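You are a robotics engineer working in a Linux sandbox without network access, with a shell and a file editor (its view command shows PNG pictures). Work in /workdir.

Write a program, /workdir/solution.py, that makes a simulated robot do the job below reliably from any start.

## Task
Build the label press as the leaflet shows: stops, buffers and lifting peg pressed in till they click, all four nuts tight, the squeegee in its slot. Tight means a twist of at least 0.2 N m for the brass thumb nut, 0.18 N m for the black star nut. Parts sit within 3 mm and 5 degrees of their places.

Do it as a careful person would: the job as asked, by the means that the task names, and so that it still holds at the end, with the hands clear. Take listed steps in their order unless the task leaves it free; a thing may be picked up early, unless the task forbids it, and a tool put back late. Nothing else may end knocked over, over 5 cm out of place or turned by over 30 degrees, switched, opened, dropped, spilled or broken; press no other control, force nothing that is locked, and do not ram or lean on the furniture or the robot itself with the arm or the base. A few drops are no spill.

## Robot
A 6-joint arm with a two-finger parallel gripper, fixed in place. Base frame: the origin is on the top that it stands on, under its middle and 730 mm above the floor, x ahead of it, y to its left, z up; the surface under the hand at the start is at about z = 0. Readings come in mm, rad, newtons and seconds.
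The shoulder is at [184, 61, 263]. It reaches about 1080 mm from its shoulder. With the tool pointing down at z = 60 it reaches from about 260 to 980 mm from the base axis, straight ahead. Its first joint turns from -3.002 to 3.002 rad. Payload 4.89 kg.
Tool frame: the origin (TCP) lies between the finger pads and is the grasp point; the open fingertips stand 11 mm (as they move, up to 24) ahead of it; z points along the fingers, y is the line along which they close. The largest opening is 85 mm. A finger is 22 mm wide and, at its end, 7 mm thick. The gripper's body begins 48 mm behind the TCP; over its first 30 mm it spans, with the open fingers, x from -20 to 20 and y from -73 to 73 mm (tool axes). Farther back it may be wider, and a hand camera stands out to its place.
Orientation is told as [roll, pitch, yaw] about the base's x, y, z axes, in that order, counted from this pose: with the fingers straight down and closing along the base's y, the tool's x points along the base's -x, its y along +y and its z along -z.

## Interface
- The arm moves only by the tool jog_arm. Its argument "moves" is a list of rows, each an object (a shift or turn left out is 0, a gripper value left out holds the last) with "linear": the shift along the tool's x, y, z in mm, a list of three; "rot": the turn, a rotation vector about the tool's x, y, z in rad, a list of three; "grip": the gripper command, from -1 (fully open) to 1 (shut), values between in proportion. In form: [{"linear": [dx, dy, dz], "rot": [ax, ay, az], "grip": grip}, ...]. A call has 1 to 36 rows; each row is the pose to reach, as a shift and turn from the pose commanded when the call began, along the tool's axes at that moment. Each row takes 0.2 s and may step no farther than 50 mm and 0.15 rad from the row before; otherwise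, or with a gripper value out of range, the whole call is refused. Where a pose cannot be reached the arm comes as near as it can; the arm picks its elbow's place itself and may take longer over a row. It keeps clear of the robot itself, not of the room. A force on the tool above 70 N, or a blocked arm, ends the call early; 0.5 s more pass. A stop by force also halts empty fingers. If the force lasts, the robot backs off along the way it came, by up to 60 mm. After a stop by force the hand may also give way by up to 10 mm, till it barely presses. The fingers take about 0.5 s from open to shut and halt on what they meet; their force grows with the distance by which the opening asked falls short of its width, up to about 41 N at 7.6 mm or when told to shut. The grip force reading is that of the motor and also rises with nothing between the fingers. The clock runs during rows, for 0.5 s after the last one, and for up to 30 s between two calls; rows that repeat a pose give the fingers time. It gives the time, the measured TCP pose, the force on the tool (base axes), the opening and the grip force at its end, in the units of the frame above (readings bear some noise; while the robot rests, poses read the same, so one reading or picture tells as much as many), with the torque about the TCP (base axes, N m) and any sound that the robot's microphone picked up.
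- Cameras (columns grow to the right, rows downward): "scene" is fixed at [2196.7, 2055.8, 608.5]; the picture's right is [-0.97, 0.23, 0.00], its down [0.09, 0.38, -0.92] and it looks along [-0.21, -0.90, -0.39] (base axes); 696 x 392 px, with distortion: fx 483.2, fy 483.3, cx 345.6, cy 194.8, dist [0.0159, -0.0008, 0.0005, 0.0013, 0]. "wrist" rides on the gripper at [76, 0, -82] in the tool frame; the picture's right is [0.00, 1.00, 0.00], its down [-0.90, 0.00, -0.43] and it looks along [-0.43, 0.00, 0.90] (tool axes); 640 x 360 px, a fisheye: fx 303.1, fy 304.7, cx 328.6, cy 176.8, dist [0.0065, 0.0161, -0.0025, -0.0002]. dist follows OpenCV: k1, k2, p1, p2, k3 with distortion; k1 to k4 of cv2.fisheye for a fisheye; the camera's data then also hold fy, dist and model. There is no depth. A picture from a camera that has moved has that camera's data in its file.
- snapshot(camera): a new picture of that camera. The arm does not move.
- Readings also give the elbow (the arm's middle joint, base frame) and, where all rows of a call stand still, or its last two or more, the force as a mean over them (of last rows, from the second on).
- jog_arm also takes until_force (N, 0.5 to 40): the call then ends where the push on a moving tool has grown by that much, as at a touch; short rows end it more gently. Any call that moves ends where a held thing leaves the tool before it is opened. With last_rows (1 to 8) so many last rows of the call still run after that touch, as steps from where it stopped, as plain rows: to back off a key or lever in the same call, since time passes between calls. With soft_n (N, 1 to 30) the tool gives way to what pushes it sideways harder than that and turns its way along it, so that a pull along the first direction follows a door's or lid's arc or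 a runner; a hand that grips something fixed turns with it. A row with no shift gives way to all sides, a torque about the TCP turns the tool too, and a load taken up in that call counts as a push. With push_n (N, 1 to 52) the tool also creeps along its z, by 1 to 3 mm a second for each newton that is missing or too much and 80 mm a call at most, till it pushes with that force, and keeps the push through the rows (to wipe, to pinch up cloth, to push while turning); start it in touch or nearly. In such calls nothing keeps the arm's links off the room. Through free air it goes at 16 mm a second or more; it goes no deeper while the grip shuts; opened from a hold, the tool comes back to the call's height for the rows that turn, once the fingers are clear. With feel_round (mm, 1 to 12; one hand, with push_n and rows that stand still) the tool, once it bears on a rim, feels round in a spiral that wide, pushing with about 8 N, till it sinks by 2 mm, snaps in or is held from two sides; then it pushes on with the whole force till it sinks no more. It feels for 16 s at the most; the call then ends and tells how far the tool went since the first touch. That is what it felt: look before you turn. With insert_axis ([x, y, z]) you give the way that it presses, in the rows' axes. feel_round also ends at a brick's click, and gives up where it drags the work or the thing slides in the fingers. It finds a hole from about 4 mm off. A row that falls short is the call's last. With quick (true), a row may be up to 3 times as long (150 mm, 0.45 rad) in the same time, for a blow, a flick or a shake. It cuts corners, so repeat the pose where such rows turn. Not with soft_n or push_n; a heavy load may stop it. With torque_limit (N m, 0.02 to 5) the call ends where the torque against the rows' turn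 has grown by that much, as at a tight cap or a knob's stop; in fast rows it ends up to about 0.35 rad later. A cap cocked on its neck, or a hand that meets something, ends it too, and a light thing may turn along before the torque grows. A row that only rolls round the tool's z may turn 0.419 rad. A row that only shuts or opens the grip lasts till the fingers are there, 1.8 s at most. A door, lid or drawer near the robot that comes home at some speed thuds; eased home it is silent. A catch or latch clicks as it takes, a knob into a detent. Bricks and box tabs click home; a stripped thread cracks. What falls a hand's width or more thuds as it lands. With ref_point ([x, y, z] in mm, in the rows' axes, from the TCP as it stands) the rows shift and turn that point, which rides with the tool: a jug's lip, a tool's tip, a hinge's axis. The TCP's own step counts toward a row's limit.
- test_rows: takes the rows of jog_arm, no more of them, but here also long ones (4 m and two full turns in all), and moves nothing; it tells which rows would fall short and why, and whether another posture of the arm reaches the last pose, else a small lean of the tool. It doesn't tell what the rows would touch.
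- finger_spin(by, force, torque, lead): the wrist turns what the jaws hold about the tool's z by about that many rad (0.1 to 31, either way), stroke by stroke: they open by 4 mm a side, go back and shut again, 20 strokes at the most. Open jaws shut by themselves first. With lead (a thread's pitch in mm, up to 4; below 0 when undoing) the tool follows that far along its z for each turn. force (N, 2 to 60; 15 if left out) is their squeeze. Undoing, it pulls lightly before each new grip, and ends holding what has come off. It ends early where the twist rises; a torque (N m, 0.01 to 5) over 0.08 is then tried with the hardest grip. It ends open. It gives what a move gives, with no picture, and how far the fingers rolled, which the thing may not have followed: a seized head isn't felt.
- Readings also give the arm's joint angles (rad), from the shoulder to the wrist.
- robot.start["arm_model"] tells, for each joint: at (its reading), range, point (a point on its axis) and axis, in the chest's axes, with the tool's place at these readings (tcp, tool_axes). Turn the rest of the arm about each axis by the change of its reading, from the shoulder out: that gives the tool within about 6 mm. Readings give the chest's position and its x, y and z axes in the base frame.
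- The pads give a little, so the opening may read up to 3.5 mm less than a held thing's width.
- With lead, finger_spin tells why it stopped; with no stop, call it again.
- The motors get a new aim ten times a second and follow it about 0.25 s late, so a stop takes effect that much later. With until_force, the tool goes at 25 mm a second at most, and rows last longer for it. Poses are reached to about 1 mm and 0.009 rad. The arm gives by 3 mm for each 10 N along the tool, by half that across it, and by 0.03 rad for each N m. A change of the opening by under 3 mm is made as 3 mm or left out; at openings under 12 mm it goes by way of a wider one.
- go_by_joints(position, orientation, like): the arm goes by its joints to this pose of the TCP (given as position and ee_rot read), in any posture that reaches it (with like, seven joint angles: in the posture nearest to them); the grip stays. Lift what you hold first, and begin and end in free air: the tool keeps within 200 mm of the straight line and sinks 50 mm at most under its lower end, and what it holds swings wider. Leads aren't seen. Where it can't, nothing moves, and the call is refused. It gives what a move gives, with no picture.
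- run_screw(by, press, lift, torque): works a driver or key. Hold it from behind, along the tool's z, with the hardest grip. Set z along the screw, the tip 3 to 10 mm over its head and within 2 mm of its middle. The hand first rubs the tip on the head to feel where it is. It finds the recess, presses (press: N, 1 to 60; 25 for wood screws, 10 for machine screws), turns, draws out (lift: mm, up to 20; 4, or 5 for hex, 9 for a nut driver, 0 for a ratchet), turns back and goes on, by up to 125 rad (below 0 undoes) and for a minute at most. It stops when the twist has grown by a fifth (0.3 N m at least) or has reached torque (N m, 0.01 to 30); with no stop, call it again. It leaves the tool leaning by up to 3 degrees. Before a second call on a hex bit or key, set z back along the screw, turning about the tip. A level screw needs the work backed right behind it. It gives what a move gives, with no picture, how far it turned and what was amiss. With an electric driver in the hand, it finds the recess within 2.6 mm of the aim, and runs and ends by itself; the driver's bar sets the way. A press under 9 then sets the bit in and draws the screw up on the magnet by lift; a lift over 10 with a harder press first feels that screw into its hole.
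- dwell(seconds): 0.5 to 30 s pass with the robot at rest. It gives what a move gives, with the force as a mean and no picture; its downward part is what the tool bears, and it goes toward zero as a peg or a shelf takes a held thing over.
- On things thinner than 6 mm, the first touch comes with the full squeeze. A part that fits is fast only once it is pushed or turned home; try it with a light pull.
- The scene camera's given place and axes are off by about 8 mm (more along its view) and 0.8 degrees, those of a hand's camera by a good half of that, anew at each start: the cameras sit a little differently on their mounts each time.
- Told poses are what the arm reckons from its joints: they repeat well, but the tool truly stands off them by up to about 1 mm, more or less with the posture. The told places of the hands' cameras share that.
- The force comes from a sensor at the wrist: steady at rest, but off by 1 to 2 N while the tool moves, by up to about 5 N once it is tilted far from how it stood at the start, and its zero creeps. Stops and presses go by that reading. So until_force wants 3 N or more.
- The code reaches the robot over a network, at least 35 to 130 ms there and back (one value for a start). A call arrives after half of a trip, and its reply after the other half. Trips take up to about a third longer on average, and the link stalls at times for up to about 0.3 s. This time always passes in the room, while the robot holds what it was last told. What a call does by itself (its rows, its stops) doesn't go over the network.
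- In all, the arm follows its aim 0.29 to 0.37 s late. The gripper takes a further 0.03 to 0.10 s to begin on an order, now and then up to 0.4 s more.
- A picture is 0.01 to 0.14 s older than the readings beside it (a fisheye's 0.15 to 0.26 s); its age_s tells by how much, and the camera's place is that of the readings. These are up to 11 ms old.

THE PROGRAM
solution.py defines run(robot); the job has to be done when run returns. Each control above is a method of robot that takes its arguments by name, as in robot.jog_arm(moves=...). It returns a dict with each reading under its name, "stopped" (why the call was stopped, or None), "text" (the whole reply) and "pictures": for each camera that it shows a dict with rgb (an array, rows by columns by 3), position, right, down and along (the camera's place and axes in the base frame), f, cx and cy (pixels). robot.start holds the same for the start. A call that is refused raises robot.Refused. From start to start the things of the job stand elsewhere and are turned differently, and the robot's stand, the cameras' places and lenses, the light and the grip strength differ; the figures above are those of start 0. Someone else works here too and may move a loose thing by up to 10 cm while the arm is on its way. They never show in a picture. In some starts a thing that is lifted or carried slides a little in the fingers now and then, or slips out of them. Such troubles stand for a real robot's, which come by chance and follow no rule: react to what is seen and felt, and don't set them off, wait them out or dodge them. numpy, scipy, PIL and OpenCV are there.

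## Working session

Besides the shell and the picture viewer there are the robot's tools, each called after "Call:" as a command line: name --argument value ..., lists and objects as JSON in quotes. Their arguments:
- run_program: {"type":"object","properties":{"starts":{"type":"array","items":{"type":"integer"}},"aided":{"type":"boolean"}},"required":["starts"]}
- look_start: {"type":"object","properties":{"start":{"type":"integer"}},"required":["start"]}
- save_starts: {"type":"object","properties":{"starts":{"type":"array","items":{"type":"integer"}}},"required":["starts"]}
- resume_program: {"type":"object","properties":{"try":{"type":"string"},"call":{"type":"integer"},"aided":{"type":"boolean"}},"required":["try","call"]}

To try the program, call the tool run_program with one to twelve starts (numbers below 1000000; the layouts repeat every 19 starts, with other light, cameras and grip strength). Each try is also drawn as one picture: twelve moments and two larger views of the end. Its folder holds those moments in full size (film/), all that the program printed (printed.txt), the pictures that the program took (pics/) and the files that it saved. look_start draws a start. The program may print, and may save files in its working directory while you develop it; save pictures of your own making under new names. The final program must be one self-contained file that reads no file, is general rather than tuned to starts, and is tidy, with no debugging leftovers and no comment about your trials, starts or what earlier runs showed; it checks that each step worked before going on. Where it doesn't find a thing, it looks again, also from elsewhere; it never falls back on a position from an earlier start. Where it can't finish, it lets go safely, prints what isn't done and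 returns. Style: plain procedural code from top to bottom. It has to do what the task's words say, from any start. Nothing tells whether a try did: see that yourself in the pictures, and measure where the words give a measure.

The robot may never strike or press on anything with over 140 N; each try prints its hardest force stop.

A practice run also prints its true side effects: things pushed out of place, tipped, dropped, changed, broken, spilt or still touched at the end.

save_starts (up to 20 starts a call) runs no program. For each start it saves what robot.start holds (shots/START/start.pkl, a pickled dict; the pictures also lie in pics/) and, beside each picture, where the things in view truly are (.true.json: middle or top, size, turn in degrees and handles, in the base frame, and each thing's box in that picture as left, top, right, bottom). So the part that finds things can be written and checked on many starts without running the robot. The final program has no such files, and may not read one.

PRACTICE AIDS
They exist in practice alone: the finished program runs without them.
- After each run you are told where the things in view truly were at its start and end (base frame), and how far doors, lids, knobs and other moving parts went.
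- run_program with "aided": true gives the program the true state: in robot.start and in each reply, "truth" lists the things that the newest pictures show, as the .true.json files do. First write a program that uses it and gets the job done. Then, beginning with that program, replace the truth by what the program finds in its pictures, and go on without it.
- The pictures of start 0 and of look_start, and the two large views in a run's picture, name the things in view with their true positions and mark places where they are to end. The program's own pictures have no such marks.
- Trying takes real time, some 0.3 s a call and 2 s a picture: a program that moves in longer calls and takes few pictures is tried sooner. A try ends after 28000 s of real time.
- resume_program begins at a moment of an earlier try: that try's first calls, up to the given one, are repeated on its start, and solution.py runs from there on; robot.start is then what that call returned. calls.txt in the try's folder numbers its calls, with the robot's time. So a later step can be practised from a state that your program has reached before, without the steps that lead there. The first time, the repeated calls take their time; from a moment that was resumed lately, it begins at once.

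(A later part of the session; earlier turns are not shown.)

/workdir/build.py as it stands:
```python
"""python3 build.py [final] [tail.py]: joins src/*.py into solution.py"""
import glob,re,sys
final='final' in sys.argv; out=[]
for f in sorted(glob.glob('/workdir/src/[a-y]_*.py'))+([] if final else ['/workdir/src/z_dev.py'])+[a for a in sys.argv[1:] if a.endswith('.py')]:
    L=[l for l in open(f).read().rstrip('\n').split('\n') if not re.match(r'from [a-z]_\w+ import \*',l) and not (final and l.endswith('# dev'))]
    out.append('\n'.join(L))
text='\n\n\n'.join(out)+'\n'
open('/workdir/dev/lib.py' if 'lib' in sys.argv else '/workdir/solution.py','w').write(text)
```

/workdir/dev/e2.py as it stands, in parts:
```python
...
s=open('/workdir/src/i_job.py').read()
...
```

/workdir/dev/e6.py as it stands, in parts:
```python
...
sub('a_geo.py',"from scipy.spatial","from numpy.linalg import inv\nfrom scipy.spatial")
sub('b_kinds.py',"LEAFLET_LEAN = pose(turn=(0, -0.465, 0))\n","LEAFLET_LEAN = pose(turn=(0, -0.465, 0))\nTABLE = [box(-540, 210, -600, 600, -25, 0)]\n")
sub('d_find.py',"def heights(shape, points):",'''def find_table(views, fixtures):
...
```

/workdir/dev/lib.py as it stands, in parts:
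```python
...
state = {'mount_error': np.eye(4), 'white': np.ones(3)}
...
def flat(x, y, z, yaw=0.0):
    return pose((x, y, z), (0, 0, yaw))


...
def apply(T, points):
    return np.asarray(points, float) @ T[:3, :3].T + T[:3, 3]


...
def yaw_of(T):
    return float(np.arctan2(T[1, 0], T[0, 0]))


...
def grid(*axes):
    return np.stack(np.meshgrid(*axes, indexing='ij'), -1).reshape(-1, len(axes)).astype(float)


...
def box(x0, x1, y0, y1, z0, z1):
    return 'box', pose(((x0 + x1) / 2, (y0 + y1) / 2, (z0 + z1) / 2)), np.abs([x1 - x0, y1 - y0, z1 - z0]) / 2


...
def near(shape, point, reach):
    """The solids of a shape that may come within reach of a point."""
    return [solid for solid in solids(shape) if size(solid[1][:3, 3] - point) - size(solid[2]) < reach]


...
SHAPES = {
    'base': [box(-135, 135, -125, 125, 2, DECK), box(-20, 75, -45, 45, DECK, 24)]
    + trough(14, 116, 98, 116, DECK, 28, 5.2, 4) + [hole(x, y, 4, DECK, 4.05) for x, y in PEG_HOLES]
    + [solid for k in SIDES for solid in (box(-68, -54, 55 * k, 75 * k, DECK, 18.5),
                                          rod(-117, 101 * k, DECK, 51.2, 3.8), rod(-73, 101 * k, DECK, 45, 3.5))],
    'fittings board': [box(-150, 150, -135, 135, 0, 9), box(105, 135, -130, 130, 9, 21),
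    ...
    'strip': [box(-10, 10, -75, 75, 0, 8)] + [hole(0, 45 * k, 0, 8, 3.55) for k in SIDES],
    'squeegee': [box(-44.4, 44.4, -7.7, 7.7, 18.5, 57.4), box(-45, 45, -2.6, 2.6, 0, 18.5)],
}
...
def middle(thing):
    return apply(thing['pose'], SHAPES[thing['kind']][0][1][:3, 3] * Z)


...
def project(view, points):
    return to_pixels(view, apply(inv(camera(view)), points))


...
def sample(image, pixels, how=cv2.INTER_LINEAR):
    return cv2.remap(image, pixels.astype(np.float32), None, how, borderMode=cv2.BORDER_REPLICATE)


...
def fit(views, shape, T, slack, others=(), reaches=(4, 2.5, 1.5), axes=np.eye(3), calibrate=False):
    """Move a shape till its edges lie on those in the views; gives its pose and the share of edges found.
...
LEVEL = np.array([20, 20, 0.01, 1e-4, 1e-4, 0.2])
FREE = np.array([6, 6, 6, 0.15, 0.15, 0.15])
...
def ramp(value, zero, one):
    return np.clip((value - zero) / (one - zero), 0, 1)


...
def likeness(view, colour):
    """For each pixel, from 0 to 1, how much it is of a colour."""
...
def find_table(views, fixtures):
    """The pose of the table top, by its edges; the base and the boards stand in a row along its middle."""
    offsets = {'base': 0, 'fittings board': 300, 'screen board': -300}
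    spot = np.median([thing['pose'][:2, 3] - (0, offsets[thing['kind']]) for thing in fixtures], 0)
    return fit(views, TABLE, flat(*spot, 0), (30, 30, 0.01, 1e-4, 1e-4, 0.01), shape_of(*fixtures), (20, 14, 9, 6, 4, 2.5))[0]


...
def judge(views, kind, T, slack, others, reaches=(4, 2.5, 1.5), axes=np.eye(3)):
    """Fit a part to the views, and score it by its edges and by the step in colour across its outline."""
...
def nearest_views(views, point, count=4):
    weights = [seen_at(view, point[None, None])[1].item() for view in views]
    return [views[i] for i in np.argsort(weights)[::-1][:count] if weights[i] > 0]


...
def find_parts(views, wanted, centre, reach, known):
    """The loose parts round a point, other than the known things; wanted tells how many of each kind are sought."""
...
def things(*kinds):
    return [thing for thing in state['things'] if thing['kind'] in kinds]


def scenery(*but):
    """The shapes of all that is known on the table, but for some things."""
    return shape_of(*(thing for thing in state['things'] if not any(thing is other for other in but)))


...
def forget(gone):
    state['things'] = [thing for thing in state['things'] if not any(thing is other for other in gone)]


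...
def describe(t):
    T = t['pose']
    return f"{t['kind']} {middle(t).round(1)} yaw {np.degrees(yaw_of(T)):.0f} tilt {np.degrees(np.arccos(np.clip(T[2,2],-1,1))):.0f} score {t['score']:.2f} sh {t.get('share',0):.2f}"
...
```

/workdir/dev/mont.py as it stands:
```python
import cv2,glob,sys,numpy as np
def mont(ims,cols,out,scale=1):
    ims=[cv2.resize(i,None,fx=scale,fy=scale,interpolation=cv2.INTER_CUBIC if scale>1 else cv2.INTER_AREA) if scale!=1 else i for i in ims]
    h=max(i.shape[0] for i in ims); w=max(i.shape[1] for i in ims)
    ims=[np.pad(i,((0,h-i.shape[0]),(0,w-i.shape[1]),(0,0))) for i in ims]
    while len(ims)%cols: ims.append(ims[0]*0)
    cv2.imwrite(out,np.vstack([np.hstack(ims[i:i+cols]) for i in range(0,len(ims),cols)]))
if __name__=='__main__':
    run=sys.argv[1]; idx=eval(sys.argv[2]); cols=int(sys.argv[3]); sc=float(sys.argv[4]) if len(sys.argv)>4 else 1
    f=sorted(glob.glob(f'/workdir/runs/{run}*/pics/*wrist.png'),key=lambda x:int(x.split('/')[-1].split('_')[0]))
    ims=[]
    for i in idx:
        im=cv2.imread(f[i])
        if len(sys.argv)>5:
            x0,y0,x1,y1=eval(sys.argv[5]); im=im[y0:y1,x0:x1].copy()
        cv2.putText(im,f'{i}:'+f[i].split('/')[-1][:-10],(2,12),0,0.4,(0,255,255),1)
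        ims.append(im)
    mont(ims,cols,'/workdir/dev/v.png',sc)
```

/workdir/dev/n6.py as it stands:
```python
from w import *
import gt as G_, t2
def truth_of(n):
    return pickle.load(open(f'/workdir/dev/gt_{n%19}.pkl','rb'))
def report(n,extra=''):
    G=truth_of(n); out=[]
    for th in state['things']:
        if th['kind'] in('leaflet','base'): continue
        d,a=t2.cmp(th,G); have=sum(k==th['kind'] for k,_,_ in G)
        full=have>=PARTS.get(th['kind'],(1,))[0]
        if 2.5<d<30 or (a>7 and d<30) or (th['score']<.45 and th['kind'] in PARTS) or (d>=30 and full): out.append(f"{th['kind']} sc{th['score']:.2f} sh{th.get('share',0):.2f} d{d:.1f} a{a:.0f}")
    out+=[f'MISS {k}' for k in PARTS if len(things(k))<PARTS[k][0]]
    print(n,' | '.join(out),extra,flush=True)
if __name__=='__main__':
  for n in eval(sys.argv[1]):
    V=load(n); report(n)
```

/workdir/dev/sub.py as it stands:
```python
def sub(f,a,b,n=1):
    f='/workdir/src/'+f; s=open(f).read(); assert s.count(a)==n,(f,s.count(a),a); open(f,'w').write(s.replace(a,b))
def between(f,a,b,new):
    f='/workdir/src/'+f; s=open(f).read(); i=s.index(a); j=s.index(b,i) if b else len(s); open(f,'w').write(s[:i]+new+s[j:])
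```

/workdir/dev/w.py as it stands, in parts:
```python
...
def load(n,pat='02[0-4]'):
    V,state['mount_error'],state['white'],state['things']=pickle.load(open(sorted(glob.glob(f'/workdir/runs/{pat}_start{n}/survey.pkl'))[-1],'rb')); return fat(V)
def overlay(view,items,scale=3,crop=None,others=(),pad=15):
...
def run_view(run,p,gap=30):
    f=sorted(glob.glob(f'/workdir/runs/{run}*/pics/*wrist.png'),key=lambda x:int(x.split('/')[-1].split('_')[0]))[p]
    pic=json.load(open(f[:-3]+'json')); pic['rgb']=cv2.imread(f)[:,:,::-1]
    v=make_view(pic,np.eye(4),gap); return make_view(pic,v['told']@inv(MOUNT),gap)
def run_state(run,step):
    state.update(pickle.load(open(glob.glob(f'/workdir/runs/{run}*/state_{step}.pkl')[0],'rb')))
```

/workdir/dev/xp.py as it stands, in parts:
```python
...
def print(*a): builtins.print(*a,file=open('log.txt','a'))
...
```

View /workdir/dev/v.png

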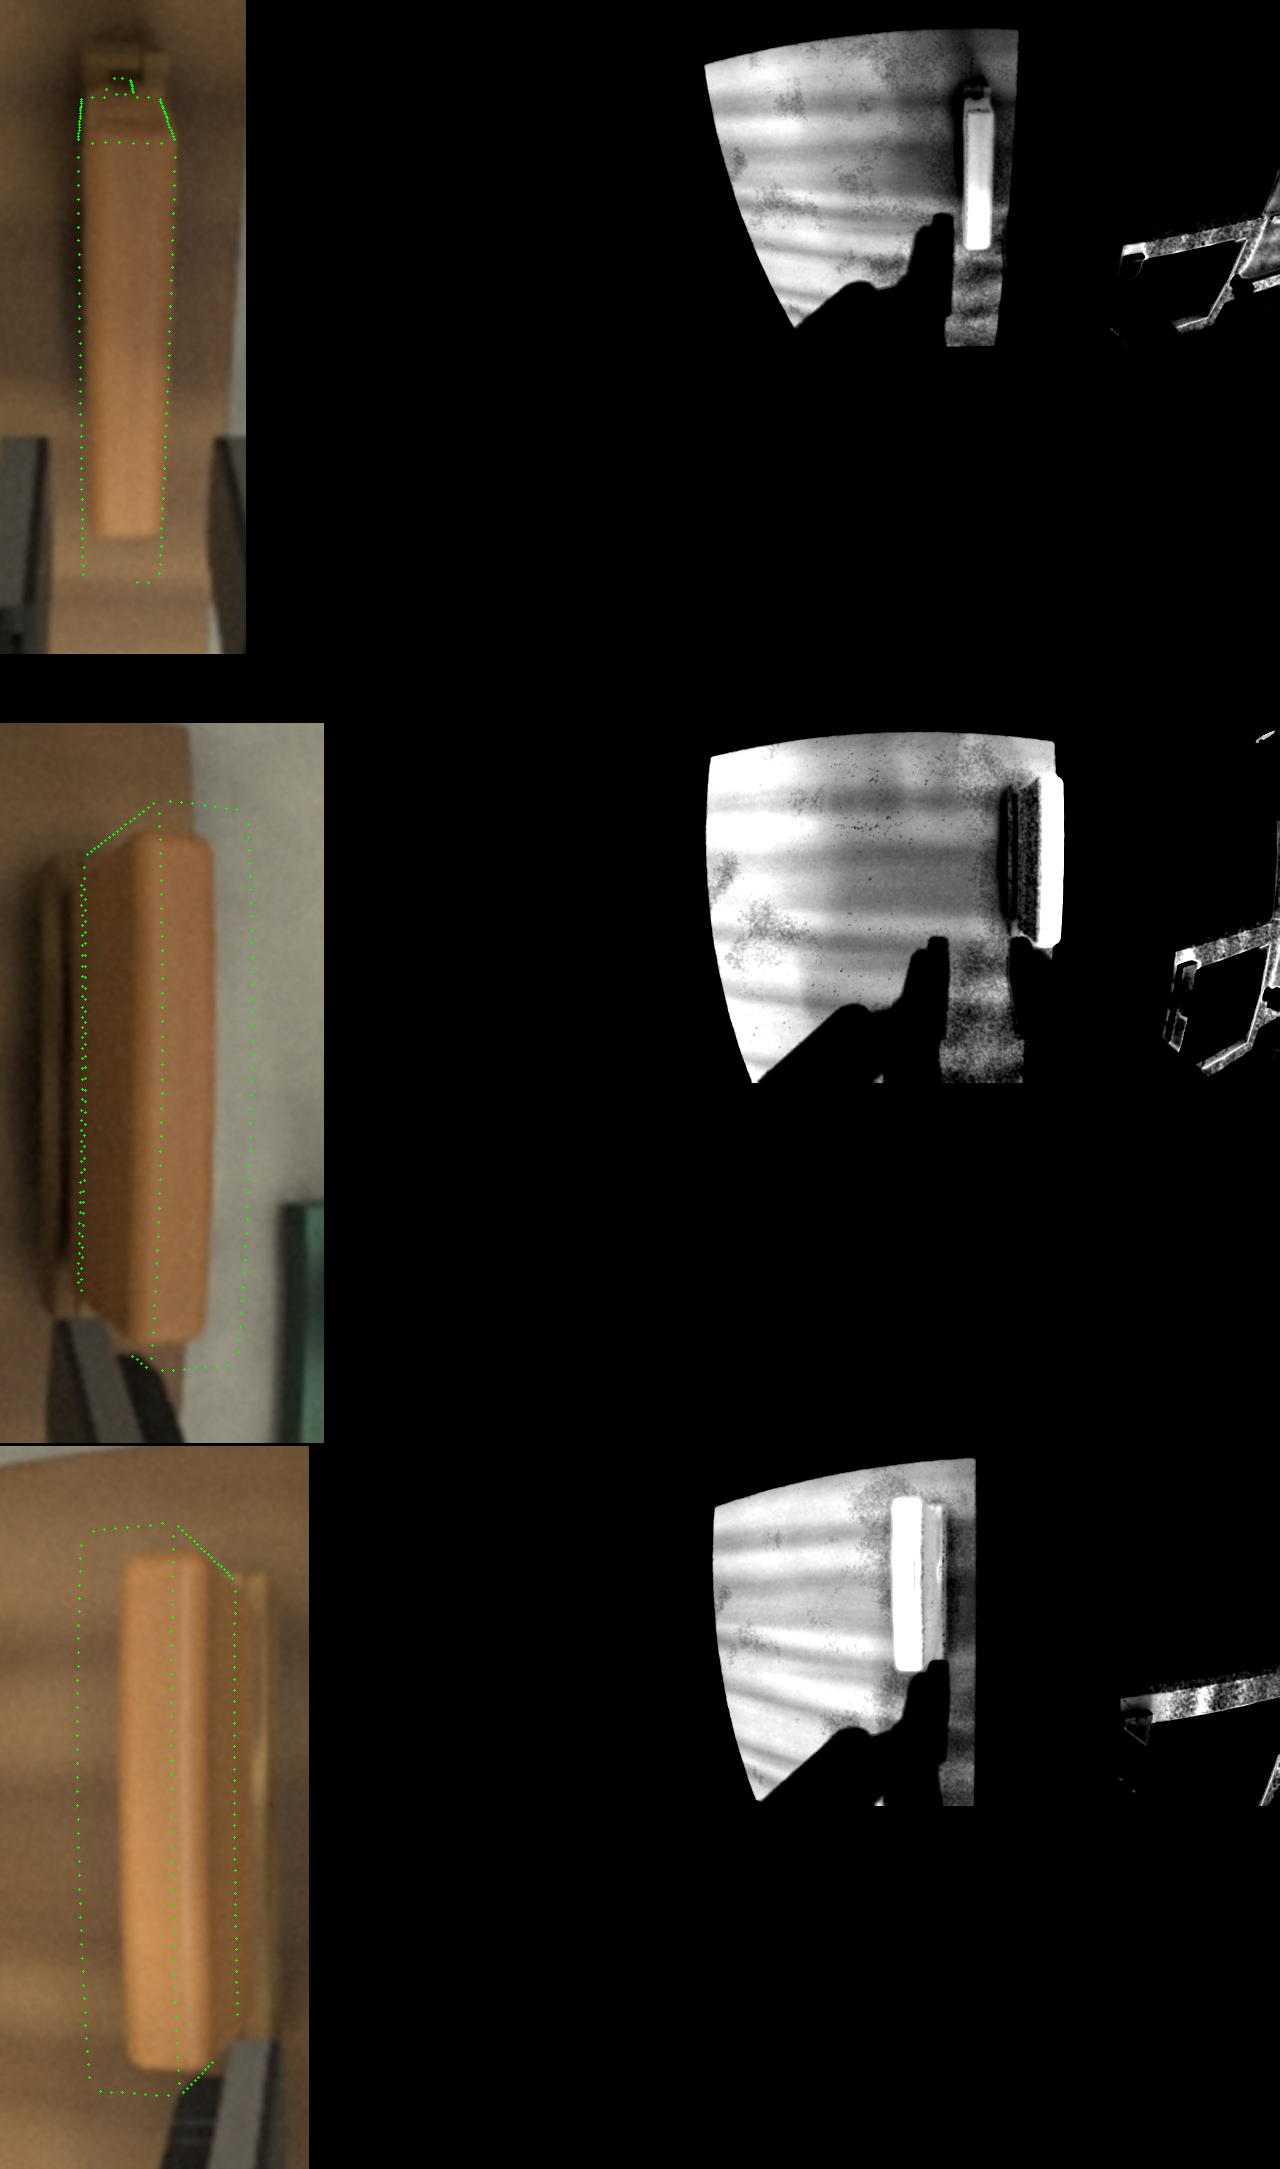

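```bash
cd /workdir/dev && cat > q2.py <<'E'
from w import *
for n in range(19,38):
    V=load(n); sq=things('squeegee')
    b=things('screen board')[0]
    old=describe(sq[0]) if sq else None
    forget(sq)
    t=time.time(); f=find_parts(V[-6:],{'squeegee':1},b['pose'][:2,3],(200,200),state['things'])
    print(n,old,'|',[(describe(s),(inv(b['pose'])@s['pose'])[:3,3].round(1)) for s in f],round(time.time()-t,1),sorted([round(a['score'],2) for a in state['all']])[::-1])
E
python3 q2.py
```

```text
19 None | [('squeegee [ 354.4 -531.4   46.9] yaw 3 tilt 0 score 0.37 sh 0.59', array([-81.1, 104.3,   9. ]))] 0.8 [np.float64(0.37), np.float64(0.07), np.float64(0.04), np.float64(0.0)]
20 squeegee [ 602.2 -670.2   67. ] yaw 86 tilt 0 score 0.50 sh 0.58 | [('squeegee [ 336.8 -595.6   46.5] yaw 5 tilt 4 score 0.36 sh 0.61', array([-80.2, 108. ,   8.6]))] 0.7 [np.float64(0.36), np.float64(0.1), np.float64(0.02), np.float64(0.01)]
21 squeegee [ 387.4 -699.8   47. ] yaw 168 tilt 0 score 0.40 sh 0.65 | [('squeegee [ 387.5 -699.8   47. ] yaw 168 tilt 0 score 0.37 sh 0.65', array([-53. ,  30.3,   9. ]))] 0.8 [np.float64(0.37), np.float64(0.1), np.float64(0.01), np.float64(0.0)]
22 squeegee [ 603.2 -659.1   68. ] yaw 80 tilt 0 score 0.29 sh 0.39 | [('squeegee [ 361.6 -631.9   47. ] yaw 1 tilt 0 score 0.35 sh 0.58', array([-79.3, 106.9,   9. ]))] 0.7 [np.float64(0.35), np.float64(0.1), np.float64(0.02), np.float64(0.02)]
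23 squeegee [ 634.2 -692.    59.1] yaw 75 tilt 3 score 0.41 sh 0.60 | [('squeegee [ 372.  -656.1   47. ] yaw -2 tilt 0 score 0.37 sh 0.61', array([-106.4,   71.1,    9. ]))] 0.7 [np.float64(0.37), np.float64(0.07), np.float64(0.06), np.float64(0.04)]
24 None | [('squeegee [ 358.7 -669.9   44.3] yaw -1 tilt 4 score 0.38 sh 0.62', array([-94.5, 109.1,   6.4]))] 0.8 [np.float64(0.38), np.float64(0.04), np.float64(0.04), np.float64(0.0)]
25 squeegee [ 301.9 -652.9   45.2] yaw 6 tilt 4 score 0.36 sh 0.64 | [] 0.7 [np.float64(0.25), np.float64(0.08), np.float64(0.04), np.float64(0.02)]
26 squeegee [ 357.4 -621.7   61. ] yaw 177 tilt 0 score 0.37 sh 0.57 | [('squeegee [ 370.2 -622.2   61. ] yaw -3 tilt 0 score 0.33 sh 0.52', array([-72.7, 107.8,  23. ]))] 0.9 [np.float64(0.33), np.float64(0.26), np.float64(0.05), np.float64(0.02)]
27 squeegee [ 386.9 -660.3   46.9] yaw 149 tilt 0 score 0.46 sh 0.74 | [('squeegee [ 386.9 -660.3   46.9] yaw 149 tilt 0 score 0.51 sh 0.73', array([ -8.8, 125.8,   9. ]))] 0.8 [np.float64(0.51), np.float64(0.14), np.float64(0.07), np.float64(0.04)]
28 squeegee [ 319.5 -655.4   46.9] yaw 172 tilt 0 score 0.35 sh 0.50 | [('squeegee [ 319.2 -655.7   46.3] yaw 171 tilt 2 score 0.39 sh 0.66', array([-81.3, 104.8,   8.4]))] 0.9 [np.float64(0.39), np.float64(0.06), np.float64(0.03), np.float64(0.0)]
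29 squeegee [ 362.4 -633.7   45.4] yaw 0 tilt 4 score 0.45 sh 0.73 | [('squeegee [ 362.5 -633.7   45.4] yaw 0 tilt 3 score 0.47 sh 0.72', array([-80.9, 108.5,   7.5]))] 0.7 [np.float64(0.47), np.float64(0.13), np.float64(0.11), np.float64(0.09)]
30 None | [('squeegee [ 334.6 -556.7   46.9] yaw 12 tilt 0 score 0.42 sh 0.64', array([-113.1,   76.8,    9. ]))] 0.8 [np.float64(0.42), np.float64(0.4), np.float64(0.26), np.float64(0.08)]
31 squeegee [ 391.3 -653.8   46.9] yaw -1 tilt 0 score 0.51 sh 0.76 | [('squeegee [ 391.3 -653.8   46.9] yaw -1 tilt 0 score 0.52 sh 0.74', array([-65.5, 120.1,   9. ]))] 0.7 [np.float64(0.52), np.float64(0.06), np.float64(0.03), np.float64(0.0)]
32 squeegee [ 381.  -684.7   46.4] yaw 6 tilt 1 score 0.43 sh 0.83 | [('squeegee [ 381.  -684.7   46.4] yaw 6 tilt 1 score 0.46 sh 0.83', array([-56.4,  79.6,   8.5]))] 0.8 [np.float64(0.46), np.float64(0.1), np.float64(0.09), np.float64(0.03)]
33 squeegee [ 625.3 -705.7   56.5] yaw 87 tilt 1 score 0.74 sh 0.85 | [('squeegee [ 417.5 -677.6   46.9] yaw 23 tilt 0 score 0.48 sh 0.73', array([-43.9,  95.6,   9. ]))] 0.8 [np.float64(0.48), np.float64(0.19), np.float64(0.17), np.float64(0.06)]
34 squeegee [ 601.8 -661.1   62.9] yaw 93 tilt 0 score 0.33 sh 0.46 | [('squeegee [ 360.8 -523.4   46.9] yaw 3 tilt 0 score 0.36 sh 0.57', array([-80.5, 104.1,   9. ]))] 0.7 [np.float64(0.36), np.float64(0.1), np.float64(0.05), np.float64(0.04)]
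35 squeegee [ 611.8 -585.5   64. ] yaw 87 tilt 0 score 0.53 sh 0.62 | [('squeegee [ 364.2 -633.4   46.9] yaw 1 tilt 0 score 0.37 sh 0.56', array([-78. , 105.5,   9. ]))] 0.7 [np.float64(0.37), np.float64(0.18), np.float64(0.14), np.float64(0.11)]
36 squeegee [ 373.7 -628.8   46.9] yaw 135 tilt 0 score 0.41 sh 0.63 | [('squeegee [ 373.7 -628.8   46.9] yaw 135 tilt 0 score 0.42 sh 0.62', array([-18.5,  59.3,   9. ]))] 0.7 [np.float64(0.42), np.float64(0.11), np.float64(0.07), np.float64(0.06)]
37 squeegee [ 371.4 -555.5   44.3] yaw -3 tilt 4 score 0.38 sh 0.67 | [('squeegee [ 371.3 -555.5   44.1] yaw -3 tilt 5 score 0.44 sh 0.71', array([-81. , 108.8,   6.3]))] 0.8 [np.float64(0.44), np.float64(0.1), np.float64(0.06), np.float64(0.0)]
```

```bash
cd /workdir/dev && cat n9.py; cat > q1.py <<'E'
from w import *
run_state('025_start22',19)
sq=things('squeegee')[0]; b=things('screen board')[0]; print((inv(b['pose'])@sq['pose'])[:3,3])
sq['pose']=flat(362,-634,9,0)
V=[run_view('025_start22',p,g) for p,g in ((101,22),(104,26),(105,26),(106,26),(107,26),(108,26))]
j=judge(V,'squeegee',sq['pose'],FREE,scenery(sq)); print(describe(j),j['contrast'])
ims=[]
for v in V:
    ims.append(overlay(v,[(SHAPES['squeegee'],j['pose'])],3,True,scenery(sq),25))
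    k=judge([v],'squeegee',j['pose'],LEVEL,scenery(sq)); print(describe(k),k['contrast'])
mont(ims,6,'/workdir/dev/v.png')
E
python3 q1.py
```

```text
from n6 import *
for n in eval(sys.argv[1]):
    V=load(n); t0=time.time(); O=V[:4]; base,leaf=things('base')[0],things('leaflet')[0]
    if n<21: base['pose'],q=fit(V[:11],SHAPES['base'],base['pose'],LEVEL,reaches=(5,3,2,1.5),calibrate=True)
    state['things']=[base,leaf]; ex=[]; ims=[]
    for name,kinds,reach,views in (('fittings board',SMALL,(195,185),V[11:17]),('screen board',LARGE,(270,280),V[17:])):
        if name=='screen board': renew_parts(O,*BENCH,['screen'])
        board=find_fixture(O,name,*BENCH,scenery()); c=board['pose'][:2,3]
        state['things'].append(best([board,find_fixture(views,name,c,(260,260),scenery())]))
        found=renew_parts(views,c,np.add(reach,20),kinds)
        rest=[t for t in state['all'] if not overlaps(t,scenery())]
        if rest and best(rest)['score']>.25: t=best(rest); ex.append(f"next {t['kind']} {t['score']:.2f} {middle(t).round()}")
    pickle.dump((state['mount_error'],state['things']),open(f'world_{n}.pkl','wb'))
    report(n,f"{ex} {time.time()-t0:.0f}s")
[-79.87 104.74  23.  ]
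squeegee [ 361.5 -633.5   45.4] yaw 0 tilt 2 score 0.32 sh 0.57 0.31572355690547776
squeegee [ 361.5 -633.7   45.4] yaw 0 tilt 2 score 0.35 sh 0.55 0.4072509272966237
squeegee [ 361.4 -633.4   45.4] yaw 0 tilt 2 score 0.40 sh 0.65 0.372800034366235
squeegee [ 361.6 -633.5   45.4] yaw 0 tilt 2 score 0.29 sh 0.58 0.24432877384369245
squeegee [ 362.7 -633.3   45.4] yaw 0 tilt 2 score 0.35 sh 0.59 0.3467598575803911
squeegee [ 360.9 -633.4   45.4] yaw 0 tilt 2 score 0.24 sh 0.56 0.18829792968219683
squeegee [ 360.2 -633.2   45.4] yaw 0 tilt 2 score 0.28 sh 0.61 0.2116573190333647
```

View /workdir/dev/v.png

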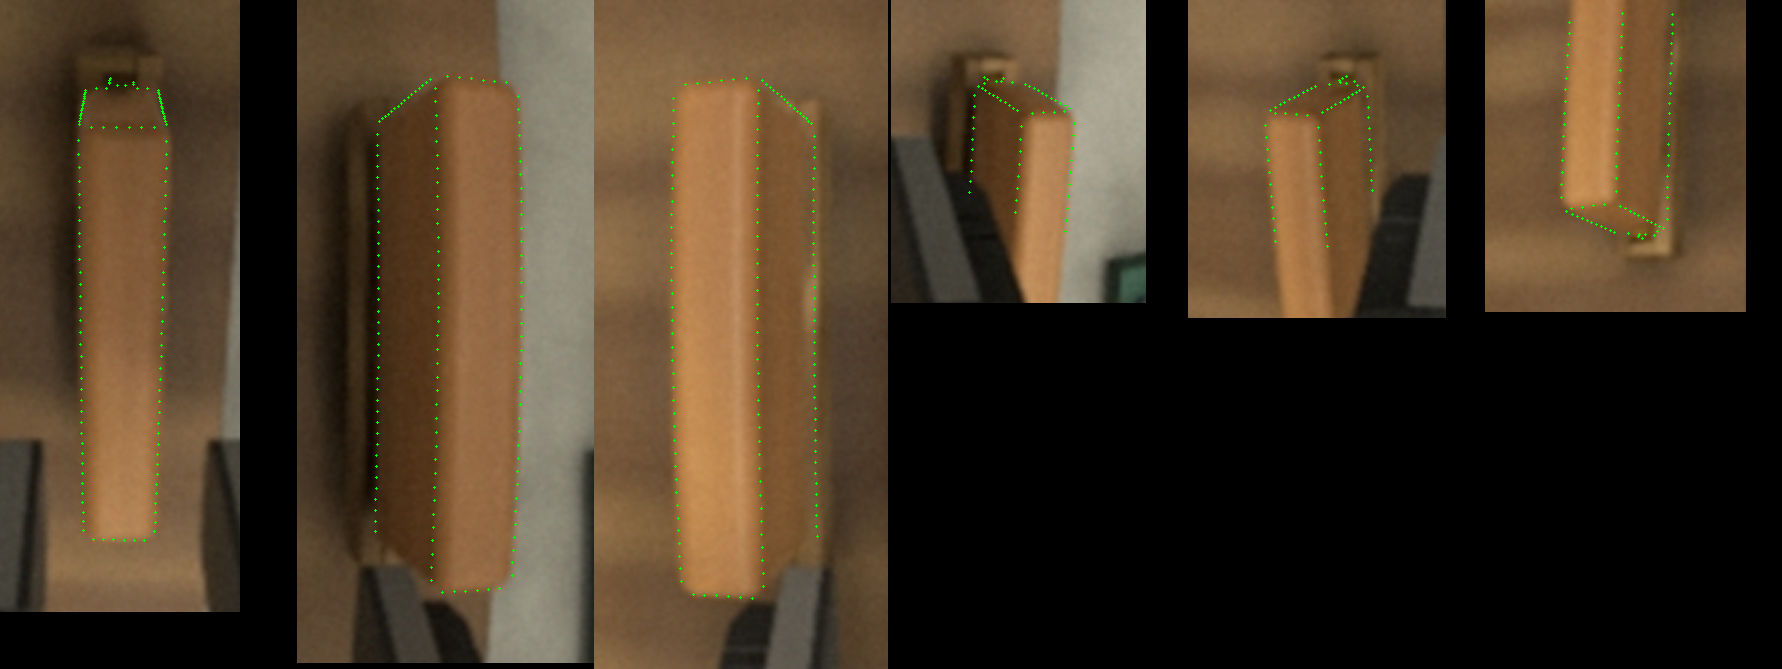

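```bash
cd /workdir/dev && cat >> w.py <<'E'
def world(n):
    V=load(n); state['mount_error'],state['things']=pickle.load(open(f'/workdir/dev/world_{n}.pkl','rb'))
    state['table']=find_table(V[:4],things('base','fittings board','screen board')); return V
E
cat > q2.py <<'E'
from w import *
for n in range(19,38):
    V=world(n); b=things('screen board')[0]; T=b['pose']@flat(-80,105,9)
    top=apply(T,grid(np.arange(-35,36,5),(-3,0,3),[57])); brd=apply(T,grid(np.arange(-35,36,5),(-40,-30,-50),[0]))
    out=[]
    for P in (top,brd):
        vals=[]
        for v in nearest_views(V[17:],T[:3,3],3):
            likeness(v,'tan'); px=project(v,P)[None]; vals.append(np.stack([sample(c,px)[0] for c in v['hsv']],1))
        out.append(np.percentile(np.concatenate(vals),[15,50,85],axis=0).T.round(2).tolist())
    sq=things('squeegee')
    print(n,*[' '.join('%.0f/%.0f/%.0f'%tuple(o[0]) if i==0 else '%.2f/%.2f/%.2f'%tuple(o[i]) for i in range(3))+' |' for o in out],[((inv(b['pose'])@s['pose'])[:3,3].round(1),round(s['score'],2)) for s in sq])
E
python3 q2.py
```

```text
19 26/27/27 0.45/0.50/0.52 1.09/1.47/1.51 | 25/27/32 0.36/0.39/0.43 0.67/0.79/1.33 | [(array([-79.4, 108.2,   7.9]), np.float64(0.46))]
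20 26/27/28 0.44/0.49/0.50 0.97/1.27/1.34 | 25/26/27 0.36/0.38/0.40 0.72/0.83/0.93 | [(array([-80.1, 108.7,   8.2]), np.float64(0.37))]
21 30/32/222 0.01/0.42/0.45 0.73/1.11/1.29 | 25/26/28 0.39/0.40/0.49 0.67/0.81/1.17 | [(array([-53. ,  30.3,   9. ]), np.float64(0.36))]
22 26/26/27 0.48/0.50/0.50 1.06/1.31/1.39 | 26/27/29 0.39/0.40/0.42 0.67/0.82/0.91 | [(array([-79.3, 106.9,   9. ]), np.float64(0.35))]
23 25/26/27 0.50/0.51/0.52 1.04/1.18/1.41 | 26/27/28 0.39/0.41/0.43 0.66/0.76/0.90 | [(array([-79.1, 106.3,   9. ]), np.float64(0.38))]
24 26/27/29 0.49/0.50/0.52 1.05/1.18/1.27 | 26/27/28 0.40/0.42/0.44 0.63/0.69/0.79 | [(array([-78.6, 108.5,   6.6]), np.float64(0.38))]
25 26/27/27 0.45/0.50/0.51 1.10/1.37/1.55 | 25/27/28 0.35/0.39/0.41 0.68/0.89/0.99 | []
26 27/28/28 0.47/0.48/0.49 1.13/1.35/1.39 | 26/27/28 0.38/0.39/0.41 0.70/0.85/0.96 | [(array([-74.8, 107.7,  23. ]), np.float64(0.34))]
27 27/29/32 0.38/0.42/0.46 0.55/0.76/1.07 | 26/27/29 0.39/0.40/0.43 0.64/0.70/0.81 | [(array([ -8.8, 125.8,   9. ]), np.float64(0.51))]
28 26/27/28 0.47/0.49/0.50 1.16/1.28/1.35 | 26/27/28 0.39/0.41/0.43 0.67/0.75/0.87 | [(array([-79.8, 105.7,   9. ]), np.float64(0.36))]
29 25/26/27 0.49/0.50/0.52 1.17/1.39/1.44 | 25/220/231 0.05/0.08/0.33 0.50/1.06/1.63 | [(array([-81.4, 108.6,   8. ]), np.float64(0.49))]
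30 28/31/221 0.02/0.40/0.44 0.53/0.86/1.13 | 25/27/29 0.32/0.42/0.52 0.64/0.82/1.15 | [(array([-113.1,   76.8,    9. ]), np.float64(0.42))]
31 27/31/227 0.01/0.42/0.46 0.37/0.70/1.32 | 25/27/29 0.35/0.39/0.43 0.62/0.75/1.02 | [(array([-35.1, 119.5,   0. ]), np.float64(0.47))]
32 27/29/31 0.38/0.41/0.46 0.51/0.72/0.92 | 25/27/29 0.38/0.49/0.55 0.42/0.68/1.25 | [(array([-56.3,  79.6,   8.5]), np.float64(0.46))]
33 30/33/224 0.01/0.41/0.45 0.68/0.99/1.13 | 27/28/29 0.39/0.41/0.45 0.60/0.72/0.86 | [(array([-12. ,  95.5,   9. ]), np.float64(0.48))]
34 26/27/27 0.44/0.49/0.50 1.10/1.39/1.56 | 25/26/28 0.35/0.39/0.40 0.70/0.88/0.99 | [(array([-80.4, 104.1,   9. ]), np.float64(0.38))]
35 26/27/28 0.49/0.50/0.52 1.16/1.34/1.44 | 25/27/29 0.37/0.39/0.40 0.59/0.72/0.86 | [(array([-79.5, 106.3,   2.7]), np.float64(0.38))]
36 30/32/178 0.01/0.41/0.45 0.71/0.91/1.14 | 26/28/29 0.38/0.40/0.45 0.54/0.74/1.01 | [(array([-18.5,  59.3,   9. ]), np.float64(0.42))]
37 26/27/28 0.47/0.49/0.50 0.89/1.23/1.30 | 26/27/28 0.38/0.40/0.42 0.66/0.73/0.82 | [(array([-80.9, 108.7,   6.5]), np.float64(0.42))]
```

```bash
cd /workdir/dev && cat > q3.py <<'E'
from w import *
ims=[]
for n in (21,27,30,31,32,33,36,25):
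    V=world(n); b=things('screen board')[0]
    v=V[0]
    im=overlay(v,[(SHAPES[t['kind']],t['pose']) for t in things('screen board','squeegee')],2,True,(),25)
    cv2.putText(im,f"{n} {b['score']:.2f}",(2,16),0,0.6,(0,255,255),1); ims.append(im)
mont(ims,4,'/workdir/dev/v.png')
E
python3 q3.py; python3 - <<'E'
import json,glob
d=json.load(open(glob.glob(f'/workdir/shots/8/pics/*scene*.true.json')[0]))
d=d if isinstance(d,list) else d.get('things',d)
print([t['name'] for t in d])
E
```

```text
['press base', 'blue shim', 'white bearing block', 'keeper plate', 'blue shim', 'white bearing block', 'keeper plate', 'hinge bar', 'label screen', 'orange clamp strip', 'small squeegee', 'red lay stop', 'red lay stop', 'red lay stop', 'black buffer', 'black buffer']
```

View /workdir/dev/v.png

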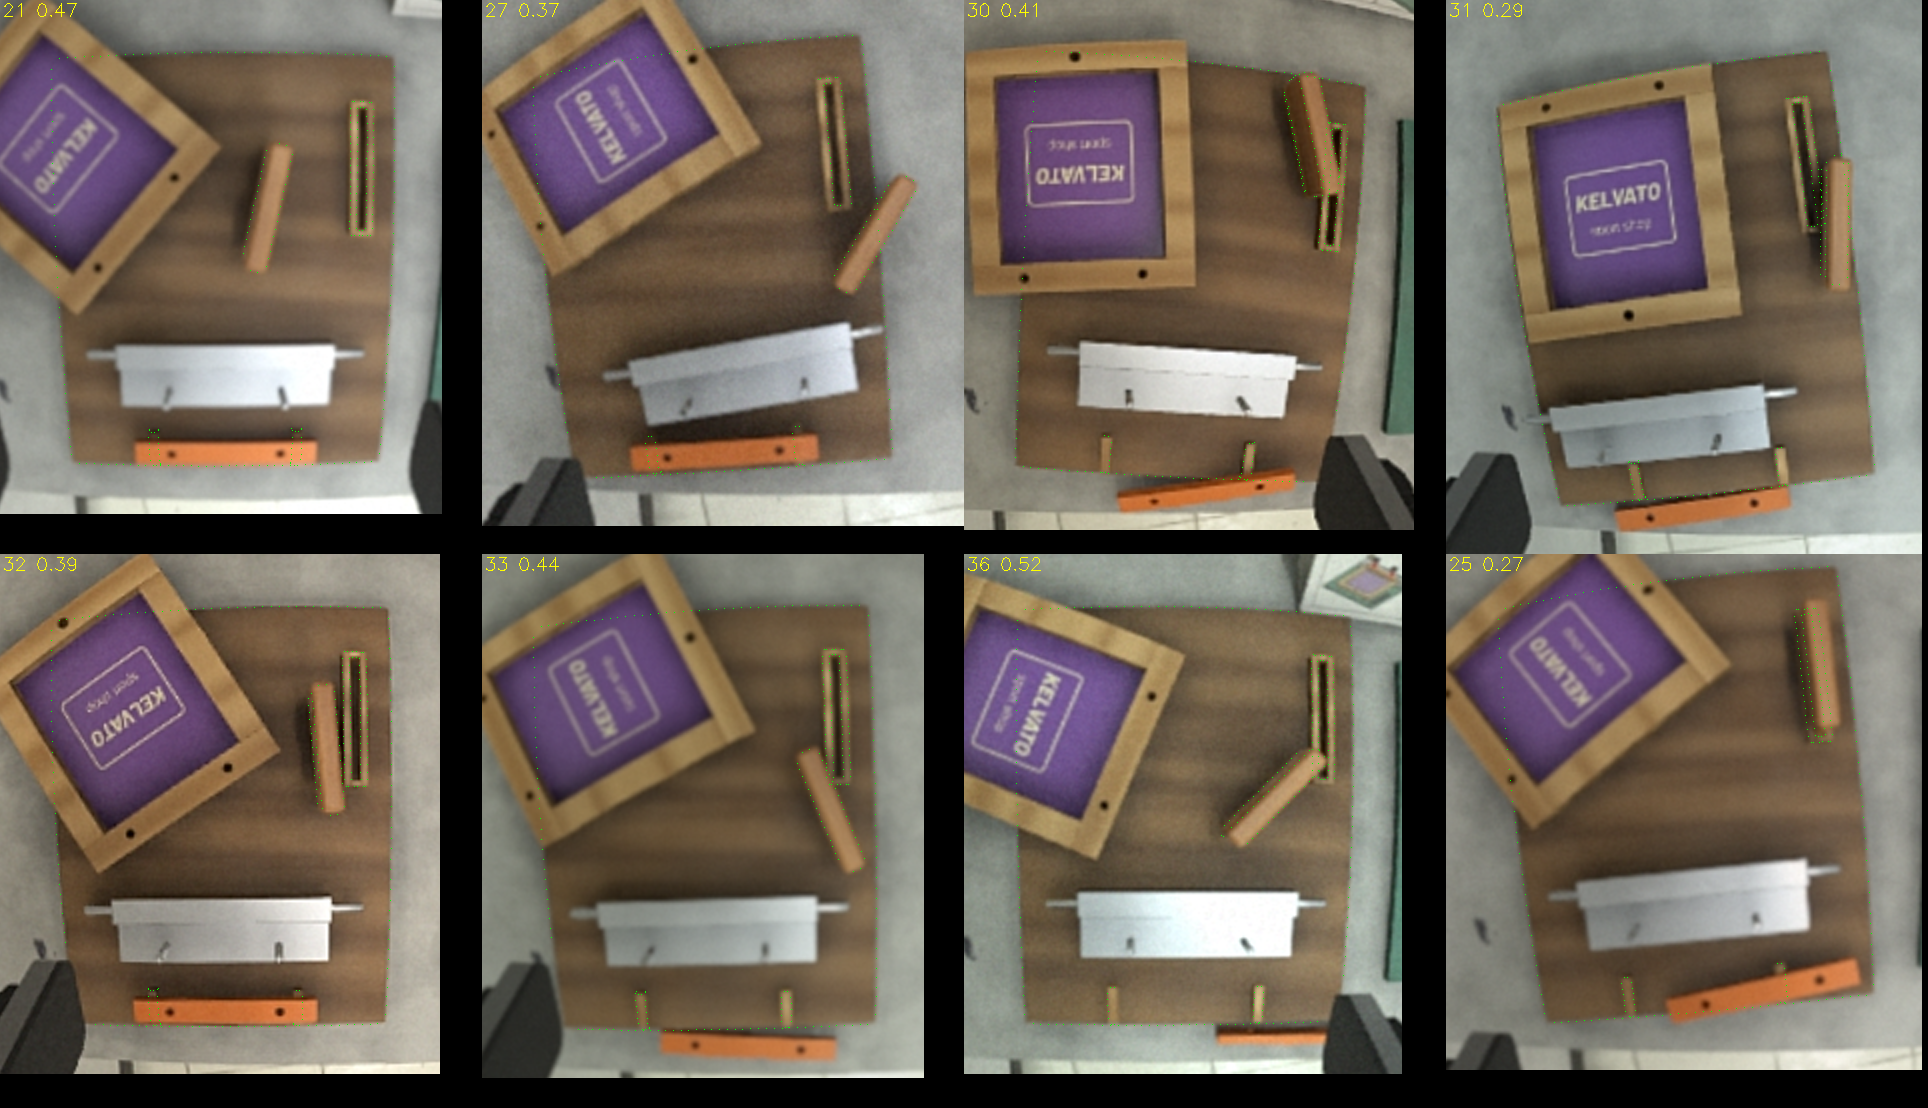

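```bash
cd /workdir/dev && cat > q4.py <<'E'
from w import *
D=[]
for n in range(19,38):
    V=world(n); b=things('screen board')[0]; sq=things('squeegee')
    T=sq[0]['pose'] if sq and n!=26 else b['pose']@flat(-80,105,9)
    m=middle({'kind':'squeegee','pose':T}); T=flat(m[0],m[1],9,yaw_of(T))
    D.append((n,nearest_views(V[17:],m,4),T,near(scenery(*sq),m,160),state['mount_error'],state['white']))
def ev(shape,slack=LEVEL):
    SHAPES['squeegee']=shape; out=[]
    for n,V,T,oth,me,wh in D:
        state['mount_error'],state['white']=me,wh
        U,s=fit(V,shape,T,slack,oth,(5,3,2,1.5)); out.append((s,U[2,3],np.degrees(np.arccos(U[2,2]))))
    return np.array(out)
for L,W,z0,z1 in ((44.4,7.7,18.5,57.4),(44.4,7.7,18.5,56.4),(44.4,7.2,18.5,56.4),(44.4,7.2,18.5,57.4),(44,6.8,18.5,57),(44.4,7.2,21,56.4),(44.4,7.2,24,56.4),(44.4,7.2,16,56.4),(44.4,7.7,18.5,55.4),(44.8,7.7,18.5,56.4)):
    s=[box(-L,L,-W,W,z0,z1),box(-45,45,-2.6,2.6,0,z0)]
    a,b=ev(s),ev(s,FREE); print(L,W,z0,z1,a[:,0].mean().round(3),a[:,0].min().round(2),'free',b.mean(0))
E
python3 q4.py
```

```text
44.4 7.7 18.5 57.4 0.603 0.43 free [0.68 7.29 2.4 ]
44.4 7.7 18.5 56.4 0.626 0.45 free [0.68 7.93 2.5 ]
44.4 7.2 18.5 56.4 0.7 0.57 free [0.73 8.66 3.18]
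44.4 7.2 18.5 57.4 0.686 0.53 free [0.74 7.92 3.03]
44 6.8 18.5 57 0.673 0.51 free [0.7  8.7  3.37]
44.4 7.2 21 56.4 0.682 0.54 free [0.71 9.15 3.11]
44.4 7.2 24 56.4 0.641 0.55 free [0.68 9.03 3.68]
44.4 7.2 16 56.4 0.684 0.54 free [0.76 8.96 2.94]
44.4 7.7 18.5 55.4 0.621 0.47 free [0.68 8.54 2.84]
44.8 7.7 18.5 56.4 0.619 0.46 free [0.68 7.95 2.61]
```

```bash
cd /workdir/dev && python3 - <<'E'
from sub import *
sub('b_kinds.py',"[box(-44.4, 44.4, -7.7, 7.7, 18.5, 57.4), box(-45, 45, -2.6, 2.6, 0, 18.5)]","[box(-44.4, 44.4, -7.2, 7.2, 18, 56.6), box(-45, 45, -2.6, 2.6, 0, 18)]")
E
cat > q5.py <<'E'
from w import *
import lib
D=[]
for n in range(19,38):
    V=world(n); b=things('screen board')[0]; sq=things('squeegee')
    T=sq[0]['pose'] if sq and n!=26 else b['pose']@flat(-80,105,9)
    m=middle({'kind':'squeegee','pose':T}); T=flat(m[0],m[1],9,yaw_of(T))
    V=nearest_views(V[17:],m,4); oth=near(scenery(*sq),m,160)
    T,s=fit(V,SHAPES['squeegee'],T,LEVEL,oth,(5,3,2,1.5))
    D.append((n,V,T,oth,state['mount_error'],state['white']))
run_state('025_start22',19); sq=things('squeegee')[0]
for p,g in ((101,22),(104,26),(105,26)): D.append((p,[run_view('025_start22',p,g)],flat(361.5,-633.6,9),scenery(sq),state['mount_error'],state['white']))
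def ev(f):
    out=[]
    for n,V,T,oth,me,wh in D:
        state['mount_error'],state['white']=me,wh
        for v in V:
            likeness(v,'red'); h,s,val=v['hsv']; v['tan']=(ramp(np.abs(h-26),9,5.4)*f(s,val)).astype(np.float32)
        j=judge(V,'squeegee',T,LEVEL,oth); out.append((j['contrast'],j['score']))
    out=np.array(out); print(out[:19].mean(0),out[:19].min(0),out[19:,1])
ev(lambda s,v: ramp(np.minimum(s-.36,.6-s),-.05,.05)*ramp(v,.5,1.3))
for lo in (.42,.44,.46):
  for hi in (.56,.65):
    for v0,v1 in ((.5,1.3),(.3,.9),(0,.1)):
        print(lo,hi,v0,v1,end=' '); ev(lambda s,v: ramp(np.minimum(s-lo,hi-s),-.05,.05)*ramp(v,v0,v1))
E
python3 q5.py
```

```text
[0.42 0.45] [0.3  0.36] [0.22 0.46 0.18]
0.42 0.56 0.5 1.3 [0.47 0.47] [0.34 0.38] [0.23 0.39 0.27]
0.42 0.56 0.3 0.9 [0.51 0.49] [0.27 0.37] [0.24 0.37 0.24]
0.42 0.56 0 0.1 [0.41 0.44] [0.22 0.31] [0.22 0.36 0.24]
0.42 0.65 0.5 1.3 [0.52 0.5 ] [0.47 0.4 ] [0.26 0.56 0.33]
0.42 0.65 0.3 0.9 [0.6  0.54] [0.5  0.41] [0.29 0.61 0.32]
0.42 0.65 0 0.1 [0.52 0.5 ] [0.4  0.35] [0.23 0.62 0.32]
0.44 0.56 0.5 1.3 [0.47 0.47] [0.33 0.4 ] [0.24 0.4  0.33]
0.44 0.56 0.3 0.9 [0.56 0.51] [0.3 0.4] [0.26 0.38 0.32]
0.44 0.56 0 0.1 [0.5  0.49] [0.27 0.37] [0.24 0.38 0.32]
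0.44 0.65 0.5 1.3 [0.53 0.5 ] [0.47 0.41] [0.27 0.56 0.38]
0.44 0.65 0.3 0.9 [0.65 0.56] [0.53 0.45] [0.3  0.62 0.39]
0.44 0.65 0 0.1 [0.6  0.54] [0.49 0.41] [0.25 0.63 0.39]
0.46 0.56 0.5 1.3 [0.45 0.46] [0.3 0.4] [0.23 0.38 0.36]
0.46 0.56 0.3 0.9 [0.55 0.51] [0.3 0.4] [0.26 0.38 0.37]
0.46 0.56 0 0.1 [0.52 0.5 ] [0.28 0.39] [0.25 0.37 0.37]
0.46 0.65 0.5 1.3 [0.5  0.49] [0.42 0.41] [0.26 0.55 0.41]
0.46 0.65 0.3 0.9 [0.65 0.56] [0.53 0.46] [0.3  0.62 0.43]
0.46 0.65 0 0.1 [0.63 0.55] [0.5  0.44] [0.26 0.63 0.43]
```

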